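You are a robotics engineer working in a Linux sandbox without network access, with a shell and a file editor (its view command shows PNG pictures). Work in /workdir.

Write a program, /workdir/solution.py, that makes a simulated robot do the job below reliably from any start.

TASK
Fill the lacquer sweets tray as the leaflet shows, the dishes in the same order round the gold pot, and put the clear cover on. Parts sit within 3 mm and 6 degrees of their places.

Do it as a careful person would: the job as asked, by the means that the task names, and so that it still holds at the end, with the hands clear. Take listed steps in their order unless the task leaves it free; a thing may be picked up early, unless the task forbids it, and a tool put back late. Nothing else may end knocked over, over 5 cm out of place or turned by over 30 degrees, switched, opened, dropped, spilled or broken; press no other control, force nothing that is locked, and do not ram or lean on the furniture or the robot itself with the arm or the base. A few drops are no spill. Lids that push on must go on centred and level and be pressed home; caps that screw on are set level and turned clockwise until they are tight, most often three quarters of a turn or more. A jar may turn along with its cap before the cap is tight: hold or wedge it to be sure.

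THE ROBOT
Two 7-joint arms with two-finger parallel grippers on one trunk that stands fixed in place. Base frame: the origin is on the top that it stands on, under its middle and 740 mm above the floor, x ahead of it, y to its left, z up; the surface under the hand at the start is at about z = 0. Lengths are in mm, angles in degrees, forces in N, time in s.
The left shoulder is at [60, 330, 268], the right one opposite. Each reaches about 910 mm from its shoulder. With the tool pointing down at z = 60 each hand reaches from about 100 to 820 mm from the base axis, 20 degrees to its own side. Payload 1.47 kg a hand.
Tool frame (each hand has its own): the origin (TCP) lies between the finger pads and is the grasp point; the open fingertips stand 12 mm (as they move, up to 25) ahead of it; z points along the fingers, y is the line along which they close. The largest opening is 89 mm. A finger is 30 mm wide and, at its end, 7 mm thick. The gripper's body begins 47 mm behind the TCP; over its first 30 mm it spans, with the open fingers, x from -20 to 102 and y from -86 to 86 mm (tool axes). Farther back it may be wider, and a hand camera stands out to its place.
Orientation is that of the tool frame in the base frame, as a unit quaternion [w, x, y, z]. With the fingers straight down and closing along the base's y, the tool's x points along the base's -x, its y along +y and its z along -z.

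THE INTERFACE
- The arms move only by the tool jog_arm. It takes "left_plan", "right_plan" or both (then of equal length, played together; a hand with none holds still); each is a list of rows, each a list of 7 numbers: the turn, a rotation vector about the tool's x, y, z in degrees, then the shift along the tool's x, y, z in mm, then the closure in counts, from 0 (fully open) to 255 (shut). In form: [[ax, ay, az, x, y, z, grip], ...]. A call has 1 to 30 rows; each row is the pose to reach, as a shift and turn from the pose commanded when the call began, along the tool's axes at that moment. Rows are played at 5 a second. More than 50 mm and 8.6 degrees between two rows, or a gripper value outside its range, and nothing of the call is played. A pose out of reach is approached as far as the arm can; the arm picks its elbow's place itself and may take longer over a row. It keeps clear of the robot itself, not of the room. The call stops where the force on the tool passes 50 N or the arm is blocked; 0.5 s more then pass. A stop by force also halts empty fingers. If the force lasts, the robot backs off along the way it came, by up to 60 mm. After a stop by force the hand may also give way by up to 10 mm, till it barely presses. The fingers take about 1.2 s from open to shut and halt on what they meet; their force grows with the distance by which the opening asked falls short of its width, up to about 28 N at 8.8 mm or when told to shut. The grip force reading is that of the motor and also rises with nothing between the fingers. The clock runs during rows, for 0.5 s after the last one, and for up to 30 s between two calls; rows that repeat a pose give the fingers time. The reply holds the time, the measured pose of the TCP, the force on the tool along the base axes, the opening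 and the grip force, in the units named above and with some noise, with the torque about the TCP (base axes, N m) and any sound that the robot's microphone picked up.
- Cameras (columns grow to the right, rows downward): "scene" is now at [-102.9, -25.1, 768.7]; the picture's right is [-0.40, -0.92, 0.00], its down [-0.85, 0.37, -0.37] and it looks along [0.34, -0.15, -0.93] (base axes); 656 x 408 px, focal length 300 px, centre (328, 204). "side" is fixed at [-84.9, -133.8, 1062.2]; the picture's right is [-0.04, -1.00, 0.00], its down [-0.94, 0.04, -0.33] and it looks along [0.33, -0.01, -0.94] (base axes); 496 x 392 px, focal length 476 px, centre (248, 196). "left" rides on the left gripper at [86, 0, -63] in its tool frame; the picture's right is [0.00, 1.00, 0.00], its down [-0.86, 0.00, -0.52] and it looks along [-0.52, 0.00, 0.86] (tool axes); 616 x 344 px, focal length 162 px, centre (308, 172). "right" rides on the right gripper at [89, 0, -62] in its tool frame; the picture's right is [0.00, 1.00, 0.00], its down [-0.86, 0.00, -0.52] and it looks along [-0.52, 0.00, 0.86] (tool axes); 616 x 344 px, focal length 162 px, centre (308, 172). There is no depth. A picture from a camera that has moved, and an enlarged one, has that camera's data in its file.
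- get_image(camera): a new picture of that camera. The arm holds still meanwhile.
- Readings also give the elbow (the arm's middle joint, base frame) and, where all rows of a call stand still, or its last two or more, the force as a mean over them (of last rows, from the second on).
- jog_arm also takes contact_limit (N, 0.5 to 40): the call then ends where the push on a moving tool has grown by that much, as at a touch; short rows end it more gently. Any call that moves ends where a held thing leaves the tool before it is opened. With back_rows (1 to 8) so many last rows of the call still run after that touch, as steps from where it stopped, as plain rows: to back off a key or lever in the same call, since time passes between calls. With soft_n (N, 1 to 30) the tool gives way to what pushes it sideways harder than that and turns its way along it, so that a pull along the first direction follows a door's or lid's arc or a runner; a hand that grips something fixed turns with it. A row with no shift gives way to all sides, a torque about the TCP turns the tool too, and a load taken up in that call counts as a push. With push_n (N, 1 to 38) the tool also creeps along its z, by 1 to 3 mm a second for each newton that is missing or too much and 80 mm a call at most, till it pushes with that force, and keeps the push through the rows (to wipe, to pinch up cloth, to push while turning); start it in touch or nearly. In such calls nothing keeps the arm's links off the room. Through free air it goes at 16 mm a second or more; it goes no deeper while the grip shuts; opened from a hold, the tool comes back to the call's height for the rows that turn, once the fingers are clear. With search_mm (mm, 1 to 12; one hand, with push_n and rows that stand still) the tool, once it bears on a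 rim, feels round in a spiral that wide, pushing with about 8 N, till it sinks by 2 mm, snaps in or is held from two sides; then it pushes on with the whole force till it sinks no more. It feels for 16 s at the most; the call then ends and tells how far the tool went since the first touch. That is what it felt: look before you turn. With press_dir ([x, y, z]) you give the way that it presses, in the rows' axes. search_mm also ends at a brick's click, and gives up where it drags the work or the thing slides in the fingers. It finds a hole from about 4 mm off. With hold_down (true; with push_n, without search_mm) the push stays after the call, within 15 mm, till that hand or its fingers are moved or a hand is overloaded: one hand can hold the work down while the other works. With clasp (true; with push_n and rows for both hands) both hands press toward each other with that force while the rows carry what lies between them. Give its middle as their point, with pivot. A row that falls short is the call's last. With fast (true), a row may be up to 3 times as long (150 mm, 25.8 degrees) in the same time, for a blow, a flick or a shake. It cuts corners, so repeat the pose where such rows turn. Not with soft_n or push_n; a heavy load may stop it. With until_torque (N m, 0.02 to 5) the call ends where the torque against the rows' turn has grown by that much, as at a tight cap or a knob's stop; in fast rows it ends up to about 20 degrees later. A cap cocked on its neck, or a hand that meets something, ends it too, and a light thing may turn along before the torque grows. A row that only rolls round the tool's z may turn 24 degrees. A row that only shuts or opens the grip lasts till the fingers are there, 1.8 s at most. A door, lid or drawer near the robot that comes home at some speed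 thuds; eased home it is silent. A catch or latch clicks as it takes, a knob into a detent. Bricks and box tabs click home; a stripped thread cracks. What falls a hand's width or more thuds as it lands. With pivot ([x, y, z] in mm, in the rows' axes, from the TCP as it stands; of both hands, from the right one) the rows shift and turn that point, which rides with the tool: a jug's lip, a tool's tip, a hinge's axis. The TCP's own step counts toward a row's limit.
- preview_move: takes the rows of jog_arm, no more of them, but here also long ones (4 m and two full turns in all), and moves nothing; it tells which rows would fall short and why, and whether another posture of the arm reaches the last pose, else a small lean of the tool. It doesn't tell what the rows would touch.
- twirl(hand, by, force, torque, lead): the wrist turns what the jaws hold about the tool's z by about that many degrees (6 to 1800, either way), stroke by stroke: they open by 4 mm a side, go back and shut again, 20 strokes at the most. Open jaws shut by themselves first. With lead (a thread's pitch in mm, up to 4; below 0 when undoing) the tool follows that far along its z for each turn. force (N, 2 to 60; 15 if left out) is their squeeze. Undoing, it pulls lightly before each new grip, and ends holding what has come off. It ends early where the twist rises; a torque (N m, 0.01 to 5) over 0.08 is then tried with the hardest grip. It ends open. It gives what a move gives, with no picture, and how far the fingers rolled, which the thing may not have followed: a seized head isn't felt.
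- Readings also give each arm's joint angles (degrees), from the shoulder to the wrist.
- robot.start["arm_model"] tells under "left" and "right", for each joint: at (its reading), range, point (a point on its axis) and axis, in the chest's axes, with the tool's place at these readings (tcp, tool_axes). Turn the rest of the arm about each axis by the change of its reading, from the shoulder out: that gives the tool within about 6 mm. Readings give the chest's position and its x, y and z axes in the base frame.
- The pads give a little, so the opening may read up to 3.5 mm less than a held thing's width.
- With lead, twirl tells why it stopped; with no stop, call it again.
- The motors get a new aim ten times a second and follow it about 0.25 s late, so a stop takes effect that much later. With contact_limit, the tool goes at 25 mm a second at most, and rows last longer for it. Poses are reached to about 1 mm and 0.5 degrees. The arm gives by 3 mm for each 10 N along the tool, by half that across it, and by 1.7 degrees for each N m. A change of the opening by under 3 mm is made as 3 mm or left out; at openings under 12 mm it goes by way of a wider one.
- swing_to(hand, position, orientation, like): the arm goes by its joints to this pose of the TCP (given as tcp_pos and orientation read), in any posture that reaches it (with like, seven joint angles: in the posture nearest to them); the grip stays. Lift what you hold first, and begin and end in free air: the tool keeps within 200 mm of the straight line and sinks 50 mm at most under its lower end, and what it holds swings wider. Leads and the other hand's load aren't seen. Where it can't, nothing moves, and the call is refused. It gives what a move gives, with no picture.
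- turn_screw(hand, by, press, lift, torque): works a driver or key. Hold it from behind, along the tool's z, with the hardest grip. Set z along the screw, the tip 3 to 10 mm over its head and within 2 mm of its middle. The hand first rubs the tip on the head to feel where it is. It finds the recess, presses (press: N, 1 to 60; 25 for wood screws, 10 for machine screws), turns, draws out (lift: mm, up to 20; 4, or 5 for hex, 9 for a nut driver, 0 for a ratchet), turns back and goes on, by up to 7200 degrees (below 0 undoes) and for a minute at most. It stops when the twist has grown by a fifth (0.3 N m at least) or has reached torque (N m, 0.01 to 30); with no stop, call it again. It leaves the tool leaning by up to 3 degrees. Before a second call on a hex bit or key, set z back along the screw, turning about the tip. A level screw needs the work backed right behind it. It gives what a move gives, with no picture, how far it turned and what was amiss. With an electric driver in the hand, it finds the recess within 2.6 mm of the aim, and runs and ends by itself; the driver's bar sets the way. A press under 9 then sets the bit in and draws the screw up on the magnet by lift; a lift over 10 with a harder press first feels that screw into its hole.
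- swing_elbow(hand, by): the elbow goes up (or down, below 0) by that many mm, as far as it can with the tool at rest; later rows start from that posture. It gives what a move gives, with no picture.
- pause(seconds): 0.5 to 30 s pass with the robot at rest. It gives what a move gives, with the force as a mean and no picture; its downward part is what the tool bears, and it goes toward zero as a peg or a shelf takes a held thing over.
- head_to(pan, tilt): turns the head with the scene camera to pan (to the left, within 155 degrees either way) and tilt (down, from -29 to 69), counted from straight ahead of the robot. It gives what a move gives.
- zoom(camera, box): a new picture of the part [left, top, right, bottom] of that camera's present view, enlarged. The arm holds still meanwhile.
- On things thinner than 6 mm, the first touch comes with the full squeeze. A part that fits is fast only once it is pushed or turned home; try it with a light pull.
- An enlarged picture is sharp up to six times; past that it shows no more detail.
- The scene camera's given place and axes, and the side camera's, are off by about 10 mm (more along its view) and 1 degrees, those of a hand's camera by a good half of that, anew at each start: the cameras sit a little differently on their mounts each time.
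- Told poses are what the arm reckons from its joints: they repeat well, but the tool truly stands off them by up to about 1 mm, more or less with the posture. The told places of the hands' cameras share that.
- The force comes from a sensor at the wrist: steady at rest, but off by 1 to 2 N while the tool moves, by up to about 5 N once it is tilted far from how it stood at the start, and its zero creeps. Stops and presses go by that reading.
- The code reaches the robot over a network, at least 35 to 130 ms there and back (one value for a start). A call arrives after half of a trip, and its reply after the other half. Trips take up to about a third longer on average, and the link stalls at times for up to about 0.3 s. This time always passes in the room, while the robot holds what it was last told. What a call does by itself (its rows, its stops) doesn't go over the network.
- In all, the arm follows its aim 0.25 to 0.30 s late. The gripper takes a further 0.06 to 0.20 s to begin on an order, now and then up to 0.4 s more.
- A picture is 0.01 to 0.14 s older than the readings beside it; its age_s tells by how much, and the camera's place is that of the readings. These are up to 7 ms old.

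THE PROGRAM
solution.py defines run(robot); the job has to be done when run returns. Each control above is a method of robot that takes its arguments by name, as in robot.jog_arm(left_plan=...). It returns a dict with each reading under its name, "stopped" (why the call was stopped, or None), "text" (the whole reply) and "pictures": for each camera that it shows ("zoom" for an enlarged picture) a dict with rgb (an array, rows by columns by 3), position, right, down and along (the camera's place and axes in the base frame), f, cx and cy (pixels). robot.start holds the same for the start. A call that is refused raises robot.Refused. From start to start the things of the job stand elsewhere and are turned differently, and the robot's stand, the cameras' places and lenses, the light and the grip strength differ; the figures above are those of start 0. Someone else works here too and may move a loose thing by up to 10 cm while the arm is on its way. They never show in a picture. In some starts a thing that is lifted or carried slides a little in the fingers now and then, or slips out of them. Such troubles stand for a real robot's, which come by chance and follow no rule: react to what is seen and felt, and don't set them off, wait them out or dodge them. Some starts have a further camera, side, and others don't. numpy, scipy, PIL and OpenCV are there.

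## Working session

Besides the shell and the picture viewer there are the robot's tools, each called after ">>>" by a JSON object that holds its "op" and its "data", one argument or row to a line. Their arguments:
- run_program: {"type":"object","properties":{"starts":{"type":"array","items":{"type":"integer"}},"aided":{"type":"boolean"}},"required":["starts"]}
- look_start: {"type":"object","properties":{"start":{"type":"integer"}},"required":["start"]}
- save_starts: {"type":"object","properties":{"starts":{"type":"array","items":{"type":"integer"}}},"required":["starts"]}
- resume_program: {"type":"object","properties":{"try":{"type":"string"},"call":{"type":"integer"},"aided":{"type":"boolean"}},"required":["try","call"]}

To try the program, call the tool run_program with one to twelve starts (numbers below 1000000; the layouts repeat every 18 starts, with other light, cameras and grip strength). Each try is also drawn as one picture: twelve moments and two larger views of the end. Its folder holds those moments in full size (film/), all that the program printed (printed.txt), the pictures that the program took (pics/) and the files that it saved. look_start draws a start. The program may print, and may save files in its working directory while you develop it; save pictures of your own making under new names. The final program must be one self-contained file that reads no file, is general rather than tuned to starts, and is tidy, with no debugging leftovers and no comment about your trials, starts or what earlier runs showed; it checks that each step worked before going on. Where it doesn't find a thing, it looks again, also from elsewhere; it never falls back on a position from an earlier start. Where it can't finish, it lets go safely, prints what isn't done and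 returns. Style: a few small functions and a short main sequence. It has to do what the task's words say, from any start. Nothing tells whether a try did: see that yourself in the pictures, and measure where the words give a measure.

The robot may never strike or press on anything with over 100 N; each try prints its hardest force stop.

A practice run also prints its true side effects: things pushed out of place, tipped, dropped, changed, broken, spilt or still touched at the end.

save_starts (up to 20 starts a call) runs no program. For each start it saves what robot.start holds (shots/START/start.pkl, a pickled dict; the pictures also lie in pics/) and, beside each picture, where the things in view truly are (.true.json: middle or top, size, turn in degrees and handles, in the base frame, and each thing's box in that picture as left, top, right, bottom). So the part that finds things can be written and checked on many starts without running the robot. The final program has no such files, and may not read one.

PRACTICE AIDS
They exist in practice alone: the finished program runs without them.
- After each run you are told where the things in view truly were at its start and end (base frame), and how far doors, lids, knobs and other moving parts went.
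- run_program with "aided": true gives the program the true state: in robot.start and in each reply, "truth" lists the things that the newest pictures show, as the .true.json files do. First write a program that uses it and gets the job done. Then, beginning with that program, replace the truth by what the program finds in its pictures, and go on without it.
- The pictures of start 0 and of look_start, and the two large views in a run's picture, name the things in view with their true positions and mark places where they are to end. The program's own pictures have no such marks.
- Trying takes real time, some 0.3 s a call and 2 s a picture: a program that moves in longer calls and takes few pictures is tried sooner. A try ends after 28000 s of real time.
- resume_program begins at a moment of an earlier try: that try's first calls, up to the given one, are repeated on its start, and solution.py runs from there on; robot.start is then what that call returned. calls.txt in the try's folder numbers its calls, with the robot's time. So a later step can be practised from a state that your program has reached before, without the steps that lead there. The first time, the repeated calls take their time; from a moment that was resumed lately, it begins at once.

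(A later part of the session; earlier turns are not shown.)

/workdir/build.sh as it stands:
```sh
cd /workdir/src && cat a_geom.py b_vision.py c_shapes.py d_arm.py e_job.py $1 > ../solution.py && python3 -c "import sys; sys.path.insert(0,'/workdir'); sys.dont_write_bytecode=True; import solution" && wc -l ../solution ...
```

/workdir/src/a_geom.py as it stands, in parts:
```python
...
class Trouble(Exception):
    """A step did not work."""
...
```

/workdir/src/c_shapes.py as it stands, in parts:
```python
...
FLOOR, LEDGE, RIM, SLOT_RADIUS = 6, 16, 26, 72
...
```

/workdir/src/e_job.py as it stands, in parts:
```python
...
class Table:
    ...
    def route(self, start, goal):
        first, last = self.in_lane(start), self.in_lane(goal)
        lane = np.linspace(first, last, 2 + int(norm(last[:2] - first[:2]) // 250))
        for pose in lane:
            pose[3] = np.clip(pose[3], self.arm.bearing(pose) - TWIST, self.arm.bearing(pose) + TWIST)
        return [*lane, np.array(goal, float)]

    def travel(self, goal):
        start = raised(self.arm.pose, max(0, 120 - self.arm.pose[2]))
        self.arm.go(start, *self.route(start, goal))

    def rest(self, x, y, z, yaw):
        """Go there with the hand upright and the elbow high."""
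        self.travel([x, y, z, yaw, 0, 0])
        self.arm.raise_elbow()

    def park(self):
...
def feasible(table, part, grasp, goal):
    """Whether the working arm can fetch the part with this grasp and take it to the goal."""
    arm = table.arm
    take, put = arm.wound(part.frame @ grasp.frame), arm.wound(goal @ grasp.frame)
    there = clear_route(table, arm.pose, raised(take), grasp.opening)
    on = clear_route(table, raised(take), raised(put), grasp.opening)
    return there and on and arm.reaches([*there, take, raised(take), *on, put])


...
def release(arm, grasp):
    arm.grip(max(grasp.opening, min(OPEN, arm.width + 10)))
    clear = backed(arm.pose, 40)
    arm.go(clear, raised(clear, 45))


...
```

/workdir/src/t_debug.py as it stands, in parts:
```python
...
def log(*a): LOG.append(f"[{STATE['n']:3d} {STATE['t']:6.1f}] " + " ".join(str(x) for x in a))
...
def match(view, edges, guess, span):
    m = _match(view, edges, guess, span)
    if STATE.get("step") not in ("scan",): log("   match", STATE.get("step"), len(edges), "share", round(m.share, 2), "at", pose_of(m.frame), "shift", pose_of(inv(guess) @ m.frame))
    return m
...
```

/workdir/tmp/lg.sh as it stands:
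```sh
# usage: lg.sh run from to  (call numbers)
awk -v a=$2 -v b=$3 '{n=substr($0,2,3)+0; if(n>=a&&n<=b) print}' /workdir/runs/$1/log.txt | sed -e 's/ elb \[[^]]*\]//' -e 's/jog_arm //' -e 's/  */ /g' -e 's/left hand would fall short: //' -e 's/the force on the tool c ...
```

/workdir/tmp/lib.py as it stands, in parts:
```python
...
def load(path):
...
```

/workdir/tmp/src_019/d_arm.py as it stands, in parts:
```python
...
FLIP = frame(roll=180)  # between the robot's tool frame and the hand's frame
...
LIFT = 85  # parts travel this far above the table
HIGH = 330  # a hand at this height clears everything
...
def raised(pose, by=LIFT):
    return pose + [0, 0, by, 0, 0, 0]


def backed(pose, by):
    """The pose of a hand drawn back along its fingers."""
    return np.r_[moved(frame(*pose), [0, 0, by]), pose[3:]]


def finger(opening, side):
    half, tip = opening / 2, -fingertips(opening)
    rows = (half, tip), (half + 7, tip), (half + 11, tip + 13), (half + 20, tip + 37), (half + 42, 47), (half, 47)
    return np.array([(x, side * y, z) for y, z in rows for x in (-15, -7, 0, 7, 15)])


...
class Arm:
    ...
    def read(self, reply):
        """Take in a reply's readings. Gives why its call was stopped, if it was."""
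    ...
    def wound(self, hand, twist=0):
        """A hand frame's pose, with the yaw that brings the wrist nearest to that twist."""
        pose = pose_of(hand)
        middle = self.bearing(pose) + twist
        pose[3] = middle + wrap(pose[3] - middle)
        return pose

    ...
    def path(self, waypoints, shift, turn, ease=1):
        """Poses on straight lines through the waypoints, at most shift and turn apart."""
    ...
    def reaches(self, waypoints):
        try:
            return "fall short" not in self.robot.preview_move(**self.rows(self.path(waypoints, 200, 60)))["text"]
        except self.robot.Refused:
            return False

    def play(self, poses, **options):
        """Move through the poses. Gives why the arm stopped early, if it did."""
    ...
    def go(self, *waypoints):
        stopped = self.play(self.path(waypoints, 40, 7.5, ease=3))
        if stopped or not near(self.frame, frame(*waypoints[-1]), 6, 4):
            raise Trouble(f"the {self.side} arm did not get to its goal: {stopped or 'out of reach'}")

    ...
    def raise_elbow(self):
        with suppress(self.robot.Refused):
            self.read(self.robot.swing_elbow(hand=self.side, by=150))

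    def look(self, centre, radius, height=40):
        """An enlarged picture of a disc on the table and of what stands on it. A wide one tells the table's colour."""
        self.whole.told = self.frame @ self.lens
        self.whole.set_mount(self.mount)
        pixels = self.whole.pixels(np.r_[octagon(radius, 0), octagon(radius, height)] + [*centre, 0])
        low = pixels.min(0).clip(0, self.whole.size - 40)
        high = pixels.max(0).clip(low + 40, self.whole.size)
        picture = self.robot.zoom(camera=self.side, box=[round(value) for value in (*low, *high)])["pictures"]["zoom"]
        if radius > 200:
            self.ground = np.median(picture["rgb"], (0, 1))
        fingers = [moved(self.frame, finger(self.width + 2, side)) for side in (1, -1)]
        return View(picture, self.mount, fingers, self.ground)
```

```bash
cd /workdir; python3 - <<'E'
import re,glob
for f in sorted(glob.glob('runs/01[789]_*/log.txt')+glob.glob('runs/020*/log.txt')):
    prev={}; out=[]
    for l in open(f):
        m=re.match(r'\[ *(\d+) +[\d.]+\] (\w+) (left|right) \d+ tcp (\[[^]]*\]).* J (\[[^]]*\])',l)
        if m:
            J=eval(m[5]); s=m[3]; fl=J[1]>0
            if s in prev and prev[s][0]!=fl: out.append(f"  {m[1]} {s} {m[2]} {prev[s][1]} {prev[s][2]} -> {m[4]} {J}")
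            prev[s]=(fl,m[4],J)
    print(f.split('/')[1],len(out),{s:p[0] for s,p in prev.items()}); 
    for o in out[:4]: print(o)
E
python3 - <<'E'
import pickle,glob
f=sorted(glob.glob('/workdir/shots/*/start.pkl'))[0]
d=pickle.load(open(f,'rb'))
for s in 'left','right': print(s,d['arm_model'][s]['range'],d['arm_model'][s]['at'])
for f in sorted(glob.glob('/workdir/shots/*/start.pkl'))[:20]:
    d=pickle.load(open(f,'rb')); print([round(x) for x in d['left_joint angles']],[round(x) for x in d['right_joint angles']])
E
```

```text
017_start2 24 {'left': True, 'right': False}
  3 left jog_arm [462.3, -17.0, 330.4] [28, 11, 15, 87, -3, 82, -137] -> [279.3, 349.3, 330.1] [-8, -52, 2, 140, 2, 91, -55]
  36 left jog_arm [299.7, -167.0, 330.0] [-84, -18, 141, 81, 12, 84, -33] -> [300.5, 62.5, 329.0] [-91, 28, 148, 123, -15, 82, 62]
  39 left jog_arm [300.6, 62.3, 329.0] [-102, 26, 156, 123, -10, 81, 58] -> [520.4, 63.8, 329.6] [-109, -15, 132, 87, 11, 83, 22]
  42 left jog_arm [519.9, 63.9, 329.8] [-109, -15, 132, 87, 11, 83, 22] -> [318.2, 619.5, 331.9] [-136, 57, 124, 114, -45, 102, 44]
017_start5 27 {'left': False, 'right': True}
  21 left jog_arm [319.6, 619.5, 329.7] [-30, -18, -15, 118, -4, 80, 6] -> [332.1, -150.6, 326.4] [14, 26, 62, 80, -23, 87, 76]
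  34 left jog_arm [367.3, -98.0, 139.5] [41, 17, 14, 111, -5, 53, 135] -> [299.6, -8.0, 330.3] [40, -13, 13, 114, 3, 79, -38]
  60 left jog_arm [139.8, 2.6, 130.2] [43, -20, 34, 152, 16, 47, -56] -> [321.4, -178.9, 130.0] [37, 28, 30, 100, -17, 56, -117]
  70 left jog_arm [321.1, -178.7, 137.2] [36, 28, 31, 100, -17, 57, -117] -> [335.1, 200.5, 200.6] [9, -33, 15, 150, 9, 62, -8]
017_start6 18 {'left': True, 'right': False}
  3 left jog_arm [459.5, -53.7, 329.6] [36, 16, 10, 81, -3, 84, -134] -> [279.4, 334.8, 330.0] [1, -52, -2, 140, -1, 92, -47]
  36 left jog_arm [299.7, -158.3, 331.2] [-77, -19, 132, 83, 14, 85, -35] -> [298.4, 71.5, 330.3] [-86, 32, 145, 123, -18, 84, 65]
  39 left jog_arm [298.6, 71.4, 330.2] [-120, 25, 170, 124, -5, 81, 52] -> [520.9, 71.7, 328.9] [-112, -14, 135, 88, 10, 83, 22]
  42 left jog_arm [520.4, 71.7, 328.6] [-112, -14, 135, 88, 10, 83, 22] -> [278.9, 608.3, 330.0] [-135, 70, 131, 118, -50, 112, 48]
017_start7 25 {'left': False, 'right': False}
  3 left jog_arm [500.4, -13.3, 330.6] [22, 17, 20, 79, -6, 84, -138] -> [279.9, 332.8, 329.5] [-11, -52, 6, 140, 5, 92, -62]
  34 left jog_arm [349.4, -166.3, 139.8] [-68, -50, 109, 95, 50, 73, 102] -> [300.7, -73.7, 330.0] [-43, 8, 107, 102, -8, 80, -24]
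  40 left jog_arm [300.3, 156.1, 329.3] [-118, 38, 161, 132, -11, 85, 48] -> [520.0, 155.8, 330.0] [-112, -4, 131, 97, 3, 80, 19]
  43 left jog_arm [519.5, 155.1, 329.8] [-112, -4, 131, 97, 3, 80, 19] -> [321.8, 620.8, 329.1] [-139, 52, 123, 114, -42, 98, 40]
017_start8 21 {'left': False, 'right': False}
  3 left jog_arm [388.3, -49.4, 329.9] [44, 4, 6, 95, 0, 81, -130] -> [279.8, 377.0, 329.4] [-1, -51, -7, 140, -5, 91, -38]
  20 left jog_arm [321.5, 619.8, 329.8] [-26, -18, -18, 118, -6, 80, 7] -> [324.0, -150.5, 332.4] [17, 22, 57, 81, -18, 86, 74]
  36 left jog_arm [298.1, -169.7, 330.3] [28, 20, 47, 81, -15, 85, -16] -> [300.7, 59.8, 330.4] [9, -27, 31, 122, 14, 82, 35]
  39 left jog_arm [300.7, 59.6, 330.1] [19, -25, 23, 122, 9, 81, 39] -> [520.2, 60.5, 329.4] [13, 12, 19, 87, -4, 82, 33]
017_start9 75 {'left': False, 'right': False}
  3 left jog_arm [503.0, 69.4, 330.4] [6, 8, 27, 92, -4, 81, -147] -> [280.1, 370.4, 330.0] [-31, -52, 12, 140, 9, 92, -78]
  36 left jog_arm [299.7, -122.0, 330.4] [-62, -12, 117, 93, 11, 82, -35] -> [300.9, 107.1, 331.1] [-86, 39, 144, 126, -22, 88, 66]
  39 left jog_arm [300.6, 107.8, 330.4] [-126, 30, 172, 127, -4, 82, 47] -> [520.3, 108.9, 329.9] [-117, -8, 139, 92, 6, 81, 22]
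  42 left jog_arm [520.1, 108.4, 330.0] [-117, -8, 139, 92, 6, 81, 22] -> [317.9, 619.7, 328.9] [-137, 56, 124, 114, -44, 100, 43]
018_start10 28 {'left': True, 'right': False}
  3 left jog_arm [500.7, -7.6, 329.9] [24, 16, 16, 80, -5, 84, -140] -> [279.7, 335.2, 330.0] [-10, -52, 5, 140, 4, 91, -61]
  36 left jog_arm [300.0, -164.2, 330.3] [-84, -18, 140, 82, 12, 84, -34] -> [299.7, 66.2, 329.7] [-91, 29, 148, 123, -15, 83, 62]
  39 left jog_arm [299.7, 66.0, 329.4] [-103, 26, 157, 123, -10, 81, 58] -> [520.1, 65.4, 330.6] [-109, -15, 131, 87, 11, 83, 22]
  42 left jog_arm [519.8, 65.8, 330.5] [-109, -15, 131, 87, 11, 83, 22] -> [318.4, 619.3, 328.4] [-134, 59, 124, 114, -46, 103, 45]
018_start11 23 {'left': False, 'right': False}
  3 left jog_arm [389.1, -44.3, 330.1] [43, 4, 6, 96, 0, 81, -131] -> [279.8, 379.0, 329.8] [-1, -51, -7, 140, -5, 91, -39]
  20 left jog_arm [320.3, 619.3, 330.8] [-27, -18, -18, 118, -6, 80, 7] -> [294.3, -150.2, 328.7] [10, 24, 69, 86, -22, 86, 79]
  36 left jog_arm [299.1, -153.2, 330.3] [32, 15, 37, 85, -9, 83, -20] -> [300.8, 76.3, 330.3] [13, -28, 26, 124, 12, 82, 34]
  39 left jog_arm [300.8, 76.3, 330.3] [28, -26, 15, 124, 6, 81, 40] -> [520.4, 77.5, 330.0] [21, 9, 9, 89, -1, 82, 30]
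018_start12 26 {'left': True, 'right': False}
  3 left jog_arm [461.9, 27.7, 329.9] [23, 5, 14, 95, -1, 81, -142] -> [279.9, 369.5, 330.2] [-16, -51, 3, 140, 3, 91, -61]
  36 left jog_arm [300.6, -98.0, 330.0] [-54, -5, 111, 98, 5, 80, -33] -> [300.1, 131.7, 330.9] [-89, 43, 145, 128, -23, 89, 64]
  39 left jog_arm [300.3, 132.2, 331.0] [-118, 34, 164, 129, -9, 84, 49] -> [520.8, 132.8, 330.1] [-110, -6, 130, 95, 5, 81, 20]
  42 left jog_arm [520.0, 132.6, 330.2] [-110, -6, 131, 95, 5, 80, 20] -> [320.4, 620.5, 332.1] [-139, 51, 123, 114, -41, 98, 40]
018_start13 21 {'left': True, 'right': False}
  37 left jog_arm [299.2, -97.6, 329.8] [-50, -6, 108, 98, 6, 80, -34] -> [299.9, 133.3, 330.7] [-87, 44, 144, 129, -24, 90, 66]
  40 left jog_arm [299.5, 133.0, 330.4] [-113, 36, 160, 130, -12, 84, 52] -> [520.8, 133.4, 330.2] [-105, -8, 124, 95, 6, 81, 18]
  43 left jog_arm [520.2, 133.0, 330.0] [-104, -7, 124, 95, 6, 81, 18] -> [317.3, 619.7, 329.2] [-130, 64, 126, 113, -50, 108, 49]
  48 right jog_arm [330.6, -497.2, 329.4] [-10, -33, -16, 129, -9, 83, -22] -> [279.1, 100.0, 198.4] [18, 6, 46, 117, -5, 59, 4]
018_start14 22 {'left': False, 'right': False}
  20 left jog_arm [320.3, 619.0, 329.3] [-32, -18, -14, 118, -4, 80, 6] -> [313.0, -150.3, 328.6] [11, 25, 67, 83, -23, 87, 77]
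  36 left jog_arm [299.3, -97.8, 330.2] [32, 3, 30, 98, -2, 80, -28] -> [299.8, 132.2, 328.4] [14, -36, 18, 130, 11, 83, 28]
  39 left jog_arm [300.0, 132.0, 328.4] [28, -34, 8, 130, 5, 82, 34] -> [519.6, 133.1, 329.3] [21, 4, 2, 95, 0, 81, 23]
  42 left jog_arm [519.5, 133.0, 329.1] [21, 4, 2, 95, 0, 81, 23] -> [317.8, 619.1, 330.6] [2, -25, -40, 118, -16, 82, 17]
018_start9 22 {'left': True, 'right': False}
  3 left jog_arm [503.0, 69.4, 330.4] [6, 8, 27, 92, -4, 81, -147] -> [280.1, 370.4, 330.0] [-31, -52, 12, 140, 9, 92, -78]
  36 left jog_arm [299.2, -123.8, 329.5] [-63, -12, 119, 93, 10, 81, -35] -> [300.8, 106.1, 330.9] [-86, 39, 144, 126, -22, 87, 65]
  39 left jog_arm [301.5, 106.0, 330.6] [-131, 29, 175, 127, -2, 82, 45] -> [520.2, 105.8, 331.5] [-113, -9, 134, 92, 6, 81, 21]
  42 left jog_arm [520.0, 106.0, 331.1] [-112, -9, 134, 92, 6, 81, 22] -> [320.9, 620.9, 332.0] [-136, 55, 124, 114, -44, 100, 42]
019_start0 10 {'left': False, 'right': False}
  20 left jog_arm [320.6, 620.0, 330.2] [-32, -18, -14, 118, -4, 80, 6] -> [322.6, -150.8, 327.8] [13, 26, 64, 82, -23, 87, 76]
  33 left jog_arm [350.4, -160.6, 139.9] [51, 24, 10, 100, -5, 56, 135] -> [300.0, -82.7, 329.5] [37, -1, 22, 101, 0, 79, -30]
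  39 left jog_arm [299.9, 147.1, 330.6] [18, -36, 13, 131, 8, 84, 28] -> [520.2, 147.7, 329.9] [12, 3, 10, 97, -1, 80, 22]
  42 left jog_arm [519.8, 147.5, 329.9] [12, 3, 10, 97, -1, 80, 22] -> [318.8, 620.0, 330.0] [-10, -21, -32, 118, -11, 81, 12]
019_start1 20 {'left': True, 'right': False}
  3 left jog_arm [390.3, -29.2, 330.3] [38, 2, 10, 98, 0, 80, -132] -> [280.4, 384.1, 329.6] [-7, -50, -4, 140, -3, 90, -44]
  36 left jog_arm [300.2, -175.1, 330.4] [-83, -21, 138, 78, 14, 86, -34] -> [300.9, 55.6, 330.4] [-86, 28, 145, 121, -16, 83, 64]
  39 left jog_arm [300.8, 55.6, 330.2] [-96, 26, 152, 122, -12, 82, 60] -> [518.8, 54.4, 330.2] [-108, -16, 131, 86, 12, 84, 23]
  42 left jog_arm [518.9, 54.4, 330.2] [-108, -16, 131, 86, 12, 84, 23] -> [295.1, 621.0, 332.2] [-132, 67, 128, 115, -51, 111, 48]
019_start15 8 {'left': False, 'right': False}
  21 left jog_arm [320.8, 619.4, 329.6] [-18, -19, -25, 118, -8, 80, 9] -> [329.4, -150.8, 327.4] [22, 21, 49, 81, -16, 86, 71]
  34 left jog_arm [355.4, -171.2, 140.3] [56, 26, 4, 97, -2, 57, 134] -> [300.1, -76.4, 329.8] [42, -2, 17, 102, 1, 79, -31]
  40 left jog_arm [301.2, 152.9, 330.7] [22, -36, 10, 131, 6, 84, 30] -> [520.5, 154.1, 329.6] [16, 3, 5, 97, 0, 80, 21]
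  43 left jog_arm [520.1, 153.6, 329.5] [16, 3, 5, 97, 0, 80, 21] -> [319.6, 620.2, 330.5] [-4, -22, -36, 118, -13, 81, 14]
019_start16 24 {'left': True, 'right': False}
  3 left jog_arm [463.0, -10.0, 329.3] [25, 10, 17, 88, -3, 82, -138] -> [280.2, 352.6, 330.4] [-12, -51, 3, 140, 2, 91, -57]
  36 left jog_arm [299.2, -192.6, 330.1] [-86, -25, 140, 73, 15, 87, -34] -> [300.3, 36.9, 329.6] [-83, 26, 143, 120, -15, 82, 65]
  39 left jog_arm [300.4, 36.7, 329.3] [-95, 23, 152, 120, -10, 80, 60] -> [519.8, 37.5, 329.5] [-110, -18, 133, 83, 13, 85, 24]
  42 left jog_arm [520.0, 37.7, 330.0] [-137, -14, 168, 83, 3, 84, 31] -> [321.0, 620.8, 328.4] [-136, 55, 123, 114, -44, 101, 42]
019_start17 23 {'left': False, 'right': False}
  5 right jog_arm [384.0, 76.8, 329.8] [46, 8, 6, 90, -1, 82, -128] -> [279.3, -140.4, 329.8] [20, -39, 14, 133, 9, 85, 23]
  11 right jog_arm [235.6, 96.2, 251.2] [3, -5, 63, 116, 6, 67, 137] -> [306.2, 57.7, 139.9] [-3, 9, 62, 127, -11, 49, 49]
  13 right jog_arm [306.2, 57.7, 139.9] [-3, 9, 62, 127, -11, 49, 49] -> [323.8, 47.7, 250.2] [3, -4, 50, 116, 3, 66, -54]
  15 right jog_arm [323.8, 47.7, 250.2] [3, -4, 50, 116, 3, 66, -54] -> [254.1, 85.7, 139.4] [10, 8, 56, 127, -9, 49, -124]
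019_start3 23 {'left': False, 'right': True}
  21 left jog_arm [320.0, 619.6, 330.0] [-10, -21, -32, 118, -11, 81, 12] -> [281.7, -149.8, 327.4] [18, 17, 57, 88, -14, 84, 75]
  34 left jog_arm [307.0, -119.1, 139.9] [41, 15, 21, 114, -6, 52, 136] -> [299.1, -27.2, 330.8] [38, -10, 16, 110, 3, 79, -36]
  48 right jog_arm [329.8, -426.8, 330.5] [-12, -38, -5, 133, -3, 85, -16] -> [280.5, 99.2, 198.7] [13, 6, 51, 117, -6, 59, 4]
  58 right jog_arm [372.8, 97.8, 129.8] [2, 31, 59, 110, -31, 57, -112] -> [293.8, -67.4, 130.5] [-10, -26, 58, 148, 29, 50, -120]
020_start0 26 {'left': False, 'right': False}
  20 left jog_arm [320.9, 619.7, 330.6] [-32, -18, -14, 118, -4, 80, 6] -> [324.3, -150.6, 327.3] [13, 26, 64, 82, -23, 87, 76]
  33 left jog_arm [351.2, -159.5, 139.8] [51, 24, 9, 100, -4, 56, 135] -> [299.3, -83.3, 330.0] [38, 0, 22, 101, 0, 80, -30]
  39 left jog_arm [299.1, 146.8, 330.0] [19, -36, 13, 131, 8, 84, 29] -> [520.3, 147.8, 328.9] [13, 3, 9, 97, 0, 80, 22]
  42 left jog_arm [519.8, 147.4, 328.8] [13, 3, 9, 97, 0, 80, 22] -> [320.6, 620.7, 332.7] [-9, -21, -32, 117, -11, 81, 12]
020_start15 30 {'left': False, 'right': False}
  21 left jog_arm [319.4, 619.9, 330.1] [-19, -20, -25, 118, -8, 80, 9] -> [329.1, -150.4, 329.4] [22, 21, 50, 81, -16, 85, 71]
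  34 left jog_arm [356.5, -172.0, 139.2] [53, 27, 8, 96, -4, 58, 135] -> [298.6, -76.6, 330.1] [38, -2, 21, 102, 0, 79, -31]
  40 left jog_arm [299.7, 153.0, 330.5] [19, -36, 12, 132, 7, 84, 28] -> [520.3, 153.6, 330.0] [13, 3, 8, 97, 0, 80, 21]
  43 left jog_arm [520.2, 153.6, 329.7] [13, 3, 8, 97, -1, 80, 21] -> [319.2, 620.0, 329.4] [-10, -21, -32, 118, -11, 81, 12]
020_start17 14 {'left': True, 'right': False}
  5 right jog_arm [384.0, 76.8, 329.8] [46, 8, 6, 90, -1, 82, -128] -> [280.0, -140.6, 330.1] [20, -38, 14, 132, 9, 85, 23]
  11 right jog_arm [236.5, 95.4, 248.7] [2, -5, 63, 116, 5, 67, 137] -> [306.7, 57.7, 139.5] [-4, 10, 63, 127, -12, 49, 50]
  13 right jog_arm [306.7, 57.7, 139.5] [-4, 10, 63, 127, -12, 49, 50] -> [324.7, 47.8, 250.9] [2, -4, 52, 116, 4, 66, -54]
  15 right jog_arm [324.7, 47.8, 250.9] [2, -4, 52, 116, 4, 66, -54] -> [253.3, 85.6, 139.6] [10, 8, 56, 127, -9, 50, -124]
left [[-175.0, 175.0], [-116.0, 118.0], [-175.0, 175.0], [-3.0, 181.0], [-175.0, 175.0], [-95.0, 178.0], [-175.0, 175.0]] [44.47, -18.19, -7.94, 119.2, -2.52, 78.81, -142.58]
right [[-175.0, 175.0], [-116.0, 118.0], [-175.0, 175.0], [-3.0, 181.0], [-175.0, 175.0], [-95.0, 178.0], [-175.0, 175.0]] [91.13, -42.99, -53.56, 115.74, -33.21, 92.7, -135.3]
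[44, -18, -8, 119, -2, 79, -143] [91, -43, -54, 116, -33, 93, -135]
[38, 2, 10, 98, 0, 81, -132] [-70, -18, 42, 117, 12, 77, 148]
[24, 16, 16, 81, -5, 83, -140] [-64, -20, 38, 120, 12, 76, 149]
[43, 4, 6, 95, 0, 81, -131] [-67, -25, 38, 129, 15, 71, 143]
[23, 5, 14, 102, -1, 73, -142] [-59, -36, 47, 128, 26, 79, 157]
[40, -12, -1, 114, 0, 78, -141] [76, -40, -43, 122, -26, 90, -139]
[44, -18, -7, 116, -2, 82, -143] [76, -40, -46, 129, -28, 82, -138]
[61, -21, -22, 120, -8, 80, -138] [-98, -21, 83, 111, 22, 73, 158]
[25, 10, 17, 92, -3, 78, -138] [-67, -21, 39, 127, 14, 70, 145]
[-66, -21, 39, 124, 14, 73, 146] [46, 8, 6, 90, -1, 82, -128]
[28, 11, 15, 99, -3, 71, -137] [-65, -27, 32, 119, 14, 85, 143]
[102, -43, -81, 110, -43, 81, -148] [83, -24, -51, 123, -19, 74, -140]
[39, -16, -14, 121, -4, 75, -154] [62, -27, -24, 126, -11, 80, -138]
[44, -16, -7, 123, -2, 73, -142] [63, -30, -25, 123, -12, 85, -138]
[36, 17, 8, 98, -3, 66, -134] [-55, -39, 26, 145, 17, 72, 140]
[22, 17, 19, 92, -6, 72, -138] [-60, -27, 41, 132, 19, 70, 152]
[44, 4, 6, 101, 0, 74, -130] [-65, -24, 30, 126, 12, 75, 140]
[6, 8, 26, 102, -4, 71, -147] [-55, -33, 36, 134, 20, 74, 151]
```

```bash
cd /workdir/src; python3 - <<'E'
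def sub(f,a,b):
    s=open(f).read(); assert s.count(a)==1,(f,a,s.count(a)); open(f,'w').write(s.replace(a,b))
f='e_job.py'
sub(f,'''        """Go there with the hand upright and the elbow high."""
        self.travel([x, y, z, yaw, 0, 0])
        self.arm.raise_elbow()
''','''        """Go there with the hand upright and the elbow high. A shoulder that has wound itself up is unwound."""
        arm = self.arm
        self.travel([x, y, z, yaw, 0, 0])
        arm.raise_elbow()
        if max(abs(arm.joints[0]), abs(arm.joints[2])) > 110:
            self.travel([*arm.shoulder + [420, 0], HIGH + 70, 0, 0, 0])
            arm.unwind()
            self.travel([x, y, z, yaw, 0, 0])
            arm.raise_elbow()
''')
sub(f,'''arm.reaches([*there, take, raised(take), *on, put])''','''arm.reaches([*there, take, raised(take), *on, put, *retreat(put)])''')
sub(f,'''    clear = backed(arm.pose, 40)
    arm.go(clear, raised(clear, 45))
''','''    arm.go(*retreat(arm.pose))
''')
f='d_arm.py'
sub(f,'''def finger(opening, side):''','''def retreat(pose):
    """The way on which a hand leaves what it has let go."""
    return backed(pose, 40), raised(backed(pose, 40), 45)


def finger(opening, side):''')
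sub(f,'''    def look(self, centre''','''    def unwind(self):
        """Swing into the posture with an upright upper arm. The hand has to be ahead of its shoulder, in free air."""
        *xyz, w = Rotation.from_matrix((self.frame @ FLIP)[:3, :3]).as_quat()
        with suppress(self.robot.Refused):
            self.read(self.robot.swing_to(hand=self.side, position=list(self.pose[:3]), orientation=[w, *xyz],
                                          like=[0, -10, 0, 100, 0, 70, 0]))

    def look(self, centre''')
E
sh ../build.sh t_debug.py
```

```text
1189 ../solution.py
```

>>> {"op": "run_program", "data": {
  "starts": [17,10]
}}

```text
start 17: the program ran to its end; ended at 528 s after 273 calls; force stops 0; side effects: none; picture: runs/021_start17/film.png
truly, at the start (base frame, mm): lacquer sweets tray middle [277.0, 70.0, 13.0], turned -84.0 degrees; red date dish middle [239.0, 493.0, 18.0], turned -69.0 degrees; white melon seed dish middle [278.0, 340.0, 18.0], turned 87.0 degrees; green pumpkin seed dish middle [374.0, 398.0, 18.0], turned 179.0 degrees; orange kumquat dish middle [204.0, 250.0, 18.0], turned 11.0 degrees; blue lotus seed dish middle [471.0, 381.0, 18.0], turned 48.0 degrees; pink peanut dish middle [320.0, 251.0, 18.0], turned -174.0 degrees; yellow walnut dish middle [90.0, 440.0, 18.0], turned 151.0 degrees; purple raisin dish middle [-7.0, 192.0, 18.0], turned 26.0 degrees; gold candy pot middle [473.0, 555.0, 28.0], turned -9.0 degrees; clear cover middle [240.0, -189.0, 37.0], turned 178.0 degrees; leaflet middle [526.0, 82.0, 133.0], turned -94.0 degrees; battery candle middle [330.0, 585.0, 37.0], turned 90.0 degrees; brass thumb nut middle [210.0, 605.0, 9.0], turned 90.0 degrees; lantern roof middle [355.0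, 730.0, 30.0], turned -95.0 degrees; brass thumb nut middle [210.0, 670.0, 9.0], turned 90.0 degrees
truly, at the end (base frame, mm): lacquer sweets tray middle [276.0, 70.0, 13.0], turned -84.0 degrees; red date dish middle [283.0, -1.0, 24.0], turned -84.0 degrees; white melon seed dish middle [331.0, 23.0, 24.0], turned -39.0 degrees; green pumpkin seed dish middle [347.0, 77.0, 24.0], turned 6.0 degrees; orange kumquat dish middle [321.0, 126.0, 24.0], turned 50.0 degrees; blue lotus seed dish middle [269.0, 141.0, 24.0], turned 96.0 degrees; pink peanut dish middle [220.0, 115.0, 24.0], turned 141.0 degrees; yellow walnut dish middle [204.0, 64.0, 24.0], turned -174.0 degrees; purple raisin dish middle [231.0, 14.0, 24.0], turned -129.0 degrees; gold candy pot middle [277.0, 69.0, 34.0], turned -85.0 degrees; clear cover middle [277.0, 69.0, 53.0], turned -40.0 degrees; battery candle middle [330.0, 585.0, 37.0], turned 90.0 degrees; brass thumb nut middle [210.0, 605.0, 9.0], turned 90.0 degrees; lantern roof middle [355.0, 730.0, 30.0], turned -95.0 degrees; brass thumb nut middle [210.0, 670.0, 9.0], turned 90.0 degrees
sim 527.7 calls 273 cpu 11 relays 0

start 10: the program ran to its end; ended at 587 s after 307 calls; force stops 0; side effects: none; picture: runs/021_start10/film.png
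truly, at the start (base frame, mm): lacquer sweets tray middle [357.0, -264.0, 13.0], turned -91.0 degrees; red date dish middle [467.0, 172.0, 18.0], turned -49.0 degrees; white melon seed dish middle [117.0, -89.0, 18.0], turned 51.0 degrees; green pumpkin seed dish middle [495.0, 36.0, 18.0], turned -166.0 degrees; orange kumquat dish middle [247.0, -8.0, 18.0], turned 152.0 degrees; blue lotus seed dish middle [473.0, -86.0, 18.0], turned -2.0 degrees; pink peanut dish middle [385.0, -73.0, 18.0], turned 179.0 degrees; yellow walnut dish middle [242.0, 155.0, 18.0], turned 97.0 degrees; purple raisin dish middle [394.0, 31.0, 18.0], turned 21.0 degrees; gold candy pot middle [636.0, 54.0, 28.0], turned 50.0 degrees; clear cover middle [208.0, -567.0, 37.0], turned -74.0 degrees; leaflet middle [614.0, -265.0, 133.0], turned -90.0 degrees; battery candle middle [380.0, 235.0, 37.0], turned 90.0 degrees
truly, at the end (base frame, mm): lacquer sweets tray middle [357.0, -264.0, 13.0], turned -91.0 degrees; red date dish middle [409.0, -214.0, 24.0], turned 43.0 degrees; white melon seed dish middle [360.0, -192.0, 24.0], turned 89.0 degrees; green pumpkin seed dish middle [308.0, -212.0, 24.0], turned 134.0 degrees; orange kumquat dish middle [285.0, -262.0, 24.0], turned 179.0 degrees; blue lotus seed dish middle [305.0, -314.0, 24.0], turned -137.0 degrees; pink peanut dish middle [357.0, -337.0, 24.0], turned -91.0 degrees; yellow walnut dish middle [407.0, -317.0, 24.0], turned -46.0 degrees; purple raisin dish middle [430.0, -267.0, 24.0], turned -2.0 degrees; gold candy pot middle [358.0, -264.0, 34.0], turned 179.0 degrees; clear cover middle [358.0, -265.0, 53.0], turned 88.0 degrees; lantern base middle [330.0, 600.0, 76.0], turned -90.0 degrees; brass thumb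 nut middle [260.0, 450.0, 9.0], turned 90.0 degrees; leaflet middle [614.0, 580.0, 133.0], turned -90.0 degrees; brass thumb nut middle [260.0, 385.0, 9.0], turned 90.0 degrees; lantern roof middle [405.0, 380.0, 30.0], turned -95.0 degrees
The orange dish: it is not between the fingers. Looking for it again.
The cover: the right arm did not get to its goal: stopped in row 13 (right hand): the held thing left the tool; the commanded pose is now the measured one. Looking for it again.
sim 586.6 calls 307 cpu 24 relays 0
```

```bash
cd /workdir; for r in 021_start17 021_start10; do grep -E -B1 -A2 "swing_to" runs/$r/log.txt | sed -e 's/ F \[[^]]*\]//' -e 's/left hand out of reach.*//' | cut -c1-200; echo; done; grep -c "fall short" runs/021*/log.txt
```

```text
[ 23   65.1] jog_arm left 30 tcp [482.0, 329.2, 398.9] w 88.8 elb [164.0, 527.2, 466.2] J [-74, 53, 122, 94, -47, 113, 40] 
[ 24   68.4] swing_to left 0 tcp [481.8, 329.4, 399.1] w 88.8 elb [64.9, 329.1, 566.2] J [-1, -9, 1, 99, 0, 91, 0] 
[ 25   75.0] jog_arm left 30 tcp [319.8, -150.1, 330.2] w 88.8 elb [182.1, 249.9, 527.0] J [15, 23, 60, 82, -20, 86, 74] 
[ 26   75.8] jog_arm left 1 tcp [329.6, -150.2, 330.9] w 88.8 elb [185.1, 249.0, 525.9] J [15, 24, 60, 81, -20, 86, 74] 

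[ 23   64.6] jog_arm left 26 tcp [479.1, 330.6, 399.2] w 88.8 elb [97.0, 468.1, 528.8] J [-94, 32, 119, 98, -28, 98, 25] 
[ 24   67.8] swing_to left 0 tcp [479.0, 330.8, 399.7] w 88.8 elb [61.9, 329.0, 566.1] J [-1, -10, 1, 99, 0, 91, 0] 
[ 25   73.7] jog_arm left 26 tcp [329.0, -149.9, 329.8] w 88.8 elb [167.0, 242.0, 532.0] J [24, 20, 47, 81, -14, 85, 70] 
[ 26   74.9] swing_elbow left 0 tcp [328.6, -149.9, 329.6] w 88.8 elb [141.9, 231.0, 537.0] J [41, 16, 24, 82, -6, 84, 65]  

runs/021_start10/log.txt:0
runs/021_start17/log.txt:0
```

```bash
cd /workdir/src; cat > t_inject.py <<'E'

# ======== injected drops (practice only)
_seat = seat
RNG = np.random.default_rng()
DROPPED = set()
def seat(table, part, grasp, hold, goal):
    if part.name not in DROPPED and RNG.random() < 0.55:
        DROPPED.add(part.name)
        arm = table.arm
        end = raised(arm.wound(goal @ grasp.frame), LIFT - FLOOR)
        poses = arm.path([arm.pose, *table.route(arm.pose, end)], 40, 7.5, ease=3)
        k = int(len(poses) * RNG.uniform(0.5, 1)) + 1
        poses = poses[:k]
        arm.play(poses[:-2])
        arm.opening = arm.width + 6
        arm.play(poses[-2:] + poses[-1:] * 3)
        log("INJECT drop", part.name, arm.pose, "tray", table.centre)
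        arm.opening = grasp.width - 10; arm.width = arm.opening
        raise Trouble("injected drop")
    DROPPED.add(part.name)
    return _seat(table, part, grasp, hold, goal)
E
sh ../build.sh "t_debug.py t_inject.py"
```

```text
1210 ../solution.py
```

>>> {"op": "run_program", "data": {
  "starts": [4,13]
}}

```text
start 4: the program ran to its end; ended at 369 s after 149 calls; force stops 0; side effects: none; picture: runs/022_start4/film.png
truly, at the start (base frame, mm): lacquer sweets tray middle [267.0, -108.0, 13.0], turned -150.0 degrees; red date dish middle [68.0, 118.0, 18.0], turned 165.0 degrees; white melon seed dish middle [165.0, 280.0, 18.0], turned -28.0 degrees; green pumpkin seed dish middle [468.0, 268.0, 18.0], turned -169.0 degrees; orange kumquat dish middle [253.0, 104.0, 18.0], turned 12.0 degrees; blue lotus seed dish middle [446.0, 129.0, 18.0], turned -10.0 degrees; pink peanut dish middle [341.0, 143.0, 18.0], turned 178.0 degrees; yellow walnut dish middle [306.0, 365.0, 18.0], turned -83.0 degrees; purple raisin dish middle [360.0, 274.0, 18.0], turned -84.0 degrees; gold candy pot middle [611.0, 361.0, 28.0], turned -162.0 degrees; clear cover middle [437.0, -435.0, 37.0], turned -61.0 degrees; leaflet middle [608.0, -20.0, 133.0], turned -87.0 degrees; battery candle middle [380.0, 435.0, 37.0], turned 90.0 degrees; brass thumb nut middle [260.0, 455.0, 9.0], turned 90.0 degrees
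truly, at the end (base frame, mm): lacquer sweets tray middle [267.0, -108.0, 13.0], turned -150.0 degrees; red date dish middle [68.0, 118.0, 18.0], turned 165.0 degrees; white melon seed dish middle [165.0, 280.0, 18.0], turned -28.0 degrees; green pumpkin seed dish middle [421.0, 24.0, 18.0], turned -59.0 degrees; orange kumquat dish middle [232.0, -45.0, 24.0], turned 120.0 degrees; blue lotus seed dish middle [446.0, 129.0, 18.0], turned -10.0 degrees; pink peanut dish middle [336.0, 149.0, 18.0], turned -176.0 degrees; yellow walnut dish middle [306.0, 365.0, 18.0], turned -83.0 degrees; purple raisin dish middle [360.0, 274.0, 18.0], turned -84.0 degrees; gold candy pot middle [611.0, 361.0, 28.0], turned -162.0 degrees; clear cover middle [437.0, -435.0, 37.0], turned -61.0 degrees; brass thumb nut middle [260.0, 650.0, 9.0], turned 90.0 degrees; brass thumb nut middle [260.0, 585.0, 9.0], turned 90.0 degrees; lantern roof middle [405.0, 580.0, 30.0], turned -95.0 degrees; brass thumb nut middle [260.0, 520.0, 9.0], turned 90.0 degrees; battery candle middle [380.0, 435.0, 37.0], turned 90.0 degrees
The green dish: injected drop. Looking for it again.
The green dish: the left arm did not get to its goal: row 1 steps farther than a row can; nothing moved. Looking for it again.
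Not in place: green dish, white dish, red dish, purple dish, yellow dish, pink dish, blue dish, pot, cover (the left arm did not get to its goal: out of reach)
sim 369.0 calls 149 cpu 13 relays 1

start 13: the program ran to its end; ended at 1560 s after 657 calls; force stops 0; side effects: none; picture: runs/022_start13/film.png
truly, at the start (base frame, mm): lacquer sweets tray middle [259.0, -197.0, 13.0], turned 165.0 degrees; red date dish middle [500.0, 118.0, 18.0], turned -125.0 degrees; white melon seed dish middle [250.0, 191.0, 18.0], turned 3.0 degrees; green pumpkin seed dish middle [236.0, 48.0, 18.0], turned 69.0 degrees; orange kumquat dish middle [357.0, 101.0, 18.0], turned 0.0 degrees; blue lotus seed dish middle [456.0, -15.0, 18.0], turned 8.0 degrees; pink peanut dish middle [374.0, -8.0, 18.0], turned -176.0 degrees; yellow walnut dish middle [111.0, 150.0, 18.0], turned 53.0 degrees; purple raisin dish middle [390.0, 208.0, 18.0], turned 80.0 degrees; gold candy pot middle [526.0, 268.0, 28.0], turned -53.0 degrees; clear cover middle [235.0, -514.0, 37.0], turned 97.0 degrees; leaflet middle [604.0, -173.0, 133.0], turned -91.0 degrees; battery candle middle [380.0, 335.0, 37.0], turned 90.0 degrees; brass thumb nut middle [260.0, 355.0, 9.0], turned 90.0 degrees
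truly, at the end (base frame, mm): lacquer sweets tray middle [259.0, -197.0, 13.0], turned 165.0 degrees; red date dish middle [190.0, -178.0, 24.0], turned 165.0 degrees; white melon seed dish middle [197.0, -232.0, 24.0], turned -151.0 degrees; green pumpkin seed dish middle [240.0, -266.0, 24.0], turned -106.0 degrees; orange kumquat dish middle [294.0, -259.0, 24.0], turned -61.0 degrees; blue lotus seed dish middle [328.0, -217.0, 24.0], turned -15.0 degrees; pink peanut dish middle [321.0, -160.0, 24.0], turned 30.0 degrees; yellow walnut dish middle [279.0, -127.0, 24.0], turned 75.0 degrees; purple raisin dish middle [223.0, -134.0, 24.0], turned 119.0 degrees; gold candy pot middle [259.0, -197.0, 34.0], turned -150.0 degrees; clear cover middle [259.0, -197.0, 53.0], turned 74.0 degrees; lantern base middle [330.0, 700.0, 76.0], turned -90.0 degrees; brass thumb nut middle [260.0, 550.0, 9.0], turned 90.0 degrees; brass thumb nut middle [260.0, 485.0, 9.0], turned 90.0 degrees; lantern roof middle [405.0, 480.0, 30.0], turned -95.0 degrees; leaflet middle [613.0, 680.0, 133.0], turned -90.0 degrees
The orange dish: injected drop. Looking for it again.
The orange dish: it has slid in the fingers. Looking for it again.
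The green dish: it is not between the fingers. Looking for it again.
The green dish: it does not show in its seat. Looking for it again.
The white dish: injected drop. Looking for it again.
The red dish: injected drop. Looking for it again.
The yellow dish: injected drop. Looking for it again.
The pink dish: injected drop. Looking for it again.
The cover: injected drop. Looking for it again.
sim 1559.6 calls 657 cpu 101 relays 5
```

```bash
cd /workdir; n=$(grep -m1 "INJECT" runs/022_start4/log.txt | cut -c2-4); sh tmp/lg.sh 022_start4 $n 150 230 | grep -vE "match|look [0-9]|hunt" | cut -c1-230 | tail -62
```

```text
[ 97 232.8] LOCATED green dish [208.7 115.8 26.3 121. 89.6 -13. ] tilt 90 score 0.64
[ 97 232.8] >> plan green dish
[ 97 232.8] >> free_places green dish
[ 98 243.6] left 20 tcp [329.3, 41.3, 330.2] w 88.7 F [-0.6, -0.2, -0.3] J [25, -18, 19, 117, 6, 79, 42] 
[ 99 244.5] swing_elbow left 0 tcp [328.6, 41.2, 330.5] w 88.7 F [-0.6, -0.2, -0.3] J [25, -18, 19, 118, 6, 79, 42] left hand out of reach, approached as far as the arm can: row 1
[100 244.5] >> plan green dish
[101 249.3] left 15 tcp [280.0, 116.7, 200.1] w 88.7 F [-0.3, -0.1, -0.3] J [35, -31, 9, 150, 5, 61, -5] 
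[102 250.3] swing_elbow left 0 tcp [280.0, 116.6, 200.2] w 88.7 F [-0.5, -0.4, -0.3] J [35, -31, 9, 150, 5, 61, -5] left hand out of reach, approached as far as the arm can: row 1
[103 250.3] preview left every row is in reach
[103 250.3] plan left 48 tilts 0 55 from [208.7 115.8 26.3 121. 89.6 -13. ] to [425. 16. 15.5 -60. 35. 0. ]
[103 250.3] >> approach green dish
[104 255.9] left 21 tcp [195.9, 128.9, 142.1] w 53.9 F [-0.3, -0.2, -0.4] J [29, -46, 29, 166, 23, 60, 81] 
[105 255.9] >> pick green dish
[106 257.5] left 4 tcp [195.1, 127.5, 102.6] w 53.9 F [-0.5, -0.4, -0.3] J [30, -40, 32, 170, 27, 49, 81] 
[107 261.4] left 16 tcp [195.7, 128.1, 56.1] w 53.9 F [-0.2, -0.2, -0.3] J [29, -29, 36, 173, 30, 34, 81] 
[108 263.0] left 3 tcp [195.6, 128.2, 56.0] w 36.0 F [-0.6, -0.1, -0.3] J [29, -29, 37, 173, 30, 34, 81] 
[109 263.0] hold [-29.8 -0.5 17.9 -90. -0.2 89.6]
[110 264.8] left 5 tcp [195.7, 128.5, 141.7] w 36.0 F [-0.3, -0.1, -1.3] J [29, -47, 29, 166, 24, 59, 81] 
[110 264.8] >> set_down green dish
[111 271.5] left 30 tcp [279.6, 60.5, 135.3] w 36.0 F [-0.2, 0.1, -1.2] J [30, -27, 36, 163, -39, 30, 10] 
[112 277.5] left 18 tcp [418.0, 29.8, 133.2] w 36.0 F [-0.8, -0.1, -0.9] J [118, -59, -99, 144, -142, 15, -17] 
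[113 279.0] left 4 tcp [416.6, 28.8, 93.2] w 36.0 F [-0.6, 0.0, -0.8] J [121, -67, -105, 143, -150, 19, -17] 
[114 283.1] left 17 tcp [417.4, 29.4, 45.7] w 36.0 F [-0.6, -0.6, 0.6] J [123, -75, -112, 141, -158, 21, -18] 
[115 284.8] left 3 tcp [417.4, 29.3, 44.7] w 54.5 F [-0.6, -0.2, -0.3] J [124, -74, -112, 141, -158, 22, -18] 
[116 286.8] left 7 tcp [401.4, 57.8, 113.3] w 53.9 F [-0.8, -0.1, -0.4] J [112, -61, -101, 148, -148, 14, -17] 
[116 286.8] >> find_again green dish
[117 288.3] swing_elbow left 0 tcp [401.7, 57.7, 113.2] w 53.9 F [-0.8, -0.2, -0.2] J [117, -46, -97, 145, -173, 8, 24] left hand out of reach, approached as far as the arm can: row 1
[117 288.3] >> look_round green dish
[118 294.2] left 26 tcp [321.4, 45.3, 199.6] w 88.7 F [-0.5, -0.3, -0.5] J [77, 17, -37, 104, -168, -63, 26] 
[120 298.0] left 15 tcp [255.5, -1.2, 200.0] w 88.7 F [-0.5, -0.3, -0.5] J [93, 17, -42, 105, -167, -63, 82] 
[122 301.8] left 15 tcp [239.0, -12.3, 200.3] w 88.7 F [-0.5, -0.1, -0.6] J [104, 20, -52, 104, -162, -64, 125] 
[124 306.9] left 30 tcp [280.4, 14.6, 200.0] w 88.7 F [-0.5, -0.2, -0.5] J [111, 69, -105, 112, -115, -95, 175] left hand out of reach, approached as far as the arm can: row 21 (row 21: joint 6, 7 at its end (1 is at the shoulder)
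[125 306.9] REFUSED row 1 steps farther than a row can; nothing moved
[125 306.9] TROUBLE in look_round the left arm did not get to its goal: row 1 steps farther than a row can; nothing moved
[125 306.9] TROUBLE in find_again the left arm did not get to its goal: row 1 steps farther than a row can; nothing moved
[125 306.9] TROUBLE in move the left arm did not get to its goal: row 1 steps farther than a row can; nothing moved
[125 306.9] >> find_again green dish
[126 307.9] swing_elbow left 0 tcp [280.2, 14.5, 199.9] w 88.7 F [-0.5, -0.1, -0.5] J [111, 69, -105, 112, -115, -95, 175] left hand out of reach, approached as far as the arm can: row 1
[126 307.9] >> look_round green dish
[127 314.6] left 30 tcp [279.8, 45.0, 199.3] w 88.7 F [-0.5, -0.2, -0.6] J [107, 20, -68, 111, -159, -63, 21] 
[128 316.1] left 4 tcp [321.4, 44.8, 200.5] w 88.7 F [-0.7, -0.3, -0.4] J [96, 25, -64, 105, -156, -66, 14] 
[130 319.9] left 15 tcp [255.3, -0.8, 200.1] w 88.7 F [-0.4, -0.3, -0.6] J [116, 33, -78, 107, -146, -69, 62] 
[132 323.8] left 15 tcp [238.7, -13.3, 200.0] w 88.7 F [-0.3, 0.0, -0.6] J [120, 44, -88, 108, -135, -76, 100] 
[134 328.8] left 30 tcp [281.1, 13.4, 199.1] w 88.7 F [-0.5, -0.1, -0.6] J [110, 69, -104, 112, -115, -95, 176] left hand out of reach, approached as far as the arm can: row 21 (row 21: joint 6, 7 at its end (1 is at the shoulder)
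[135 328.8] REFUSED row 1 steps farther than a row can; nothing moved
[135 328.8] TROUBLE in look_round the left arm did not get to its goal: row 1 steps farther than a row can; nothing moved
[135 328.8] TROUBLE in find_again the left arm did not get to its goal: row 1 steps farther than a row can; nothing moved
[136 335.0] left 27 tcp [321.1, 620.7, 328.4] w 88.7 F [-0.4, 0.1, -0.7] J [4, 34, -85, 86, -147, -91, 150] 
[137 336.4] swing_elbow left 0 tcp [321.3, 621.0, 328.4] w 88.7 F [-0.6, 0.1, -0.6] J [-11, 18, -49, 84, -166, -84, 169] left hand out of reach, approached as far as the arm can: row 1
[137 336.4] >> find_again green dish
[138 337.4] swing_elbow left 0 tcp [321.3, 620.9, 328.3] w 88.7 F [-0.6, 0.1, -0.6] J [-11, 18, -50, 84, -166, -84, 169] left hand out of reach, approached as far as the arm can: row 1
[138 337.4] >> look_round green dish
[139 344.1] left 30 tcp [280.6, 242.2, 242.7] w 88.7 F [-0.1, 0.3, -0.4] J [128, 34, -130, 133, -154, -72, 57] 
[140 348.3] left 18 tcp [320.7, 44.9, 201.1] w 88.7 F [-0.2, 0.0, -0.5] J [99, 28, -70, 105, -151, -67, 10] 
[142 352.1] left 15 tcp [255.0, -0.9, 199.6] w 88.7 F [-0.4, -0.2, -0.7] J [117, 37, -82, 107, -142, -71, 58] 
[144 355.7] left 14 tcp [240.0, -12.5, 200.6] w 88.7 F [-0.2, 0.0, -0.4] J [120, 47, -91, 108, -131, -78, 96] 
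[146 360.1] left 30 tcp [280.2, 14.0, 199.6] w 88.7 F [-0.1, -0.7, -0.1] J [111, 69, -105, 112, -115, -95, 175] left hand out of reach, approached as far as the arm can: row 18 (row 18: joint 6, 7 at its end (1 is at the shoulder)
[146 360.1] TROUBLE in look_round the left arm did not get to its goal: out of reach
[146 360.1] TROUBLE in find_again the left arm did not get to its goal: out of reach
[147 361.4] left 3 tcp [279.9, 14.0, 199.7] w 88.7 F [-0.4, -0.2, -0.5] J [111, 69, -105, 112, -115, -95, 175] 
[148 367.5] left 27 tcp [317.1, 620.3, 327.7] w 88.7 F [-0.5, -0.1, -0.9] J [5, 32, -85, 87, -148, -90, 151] 
[149 369.0] swing_elbow left 0 tcp [317.2, 620.3, 328.2] w 88.7 F [-0.3, -0.1, -0.6] J [-17, 15, -41, 86, -170, -83, 172] left hand out of reach, approached as far as the arm can: row 1
```

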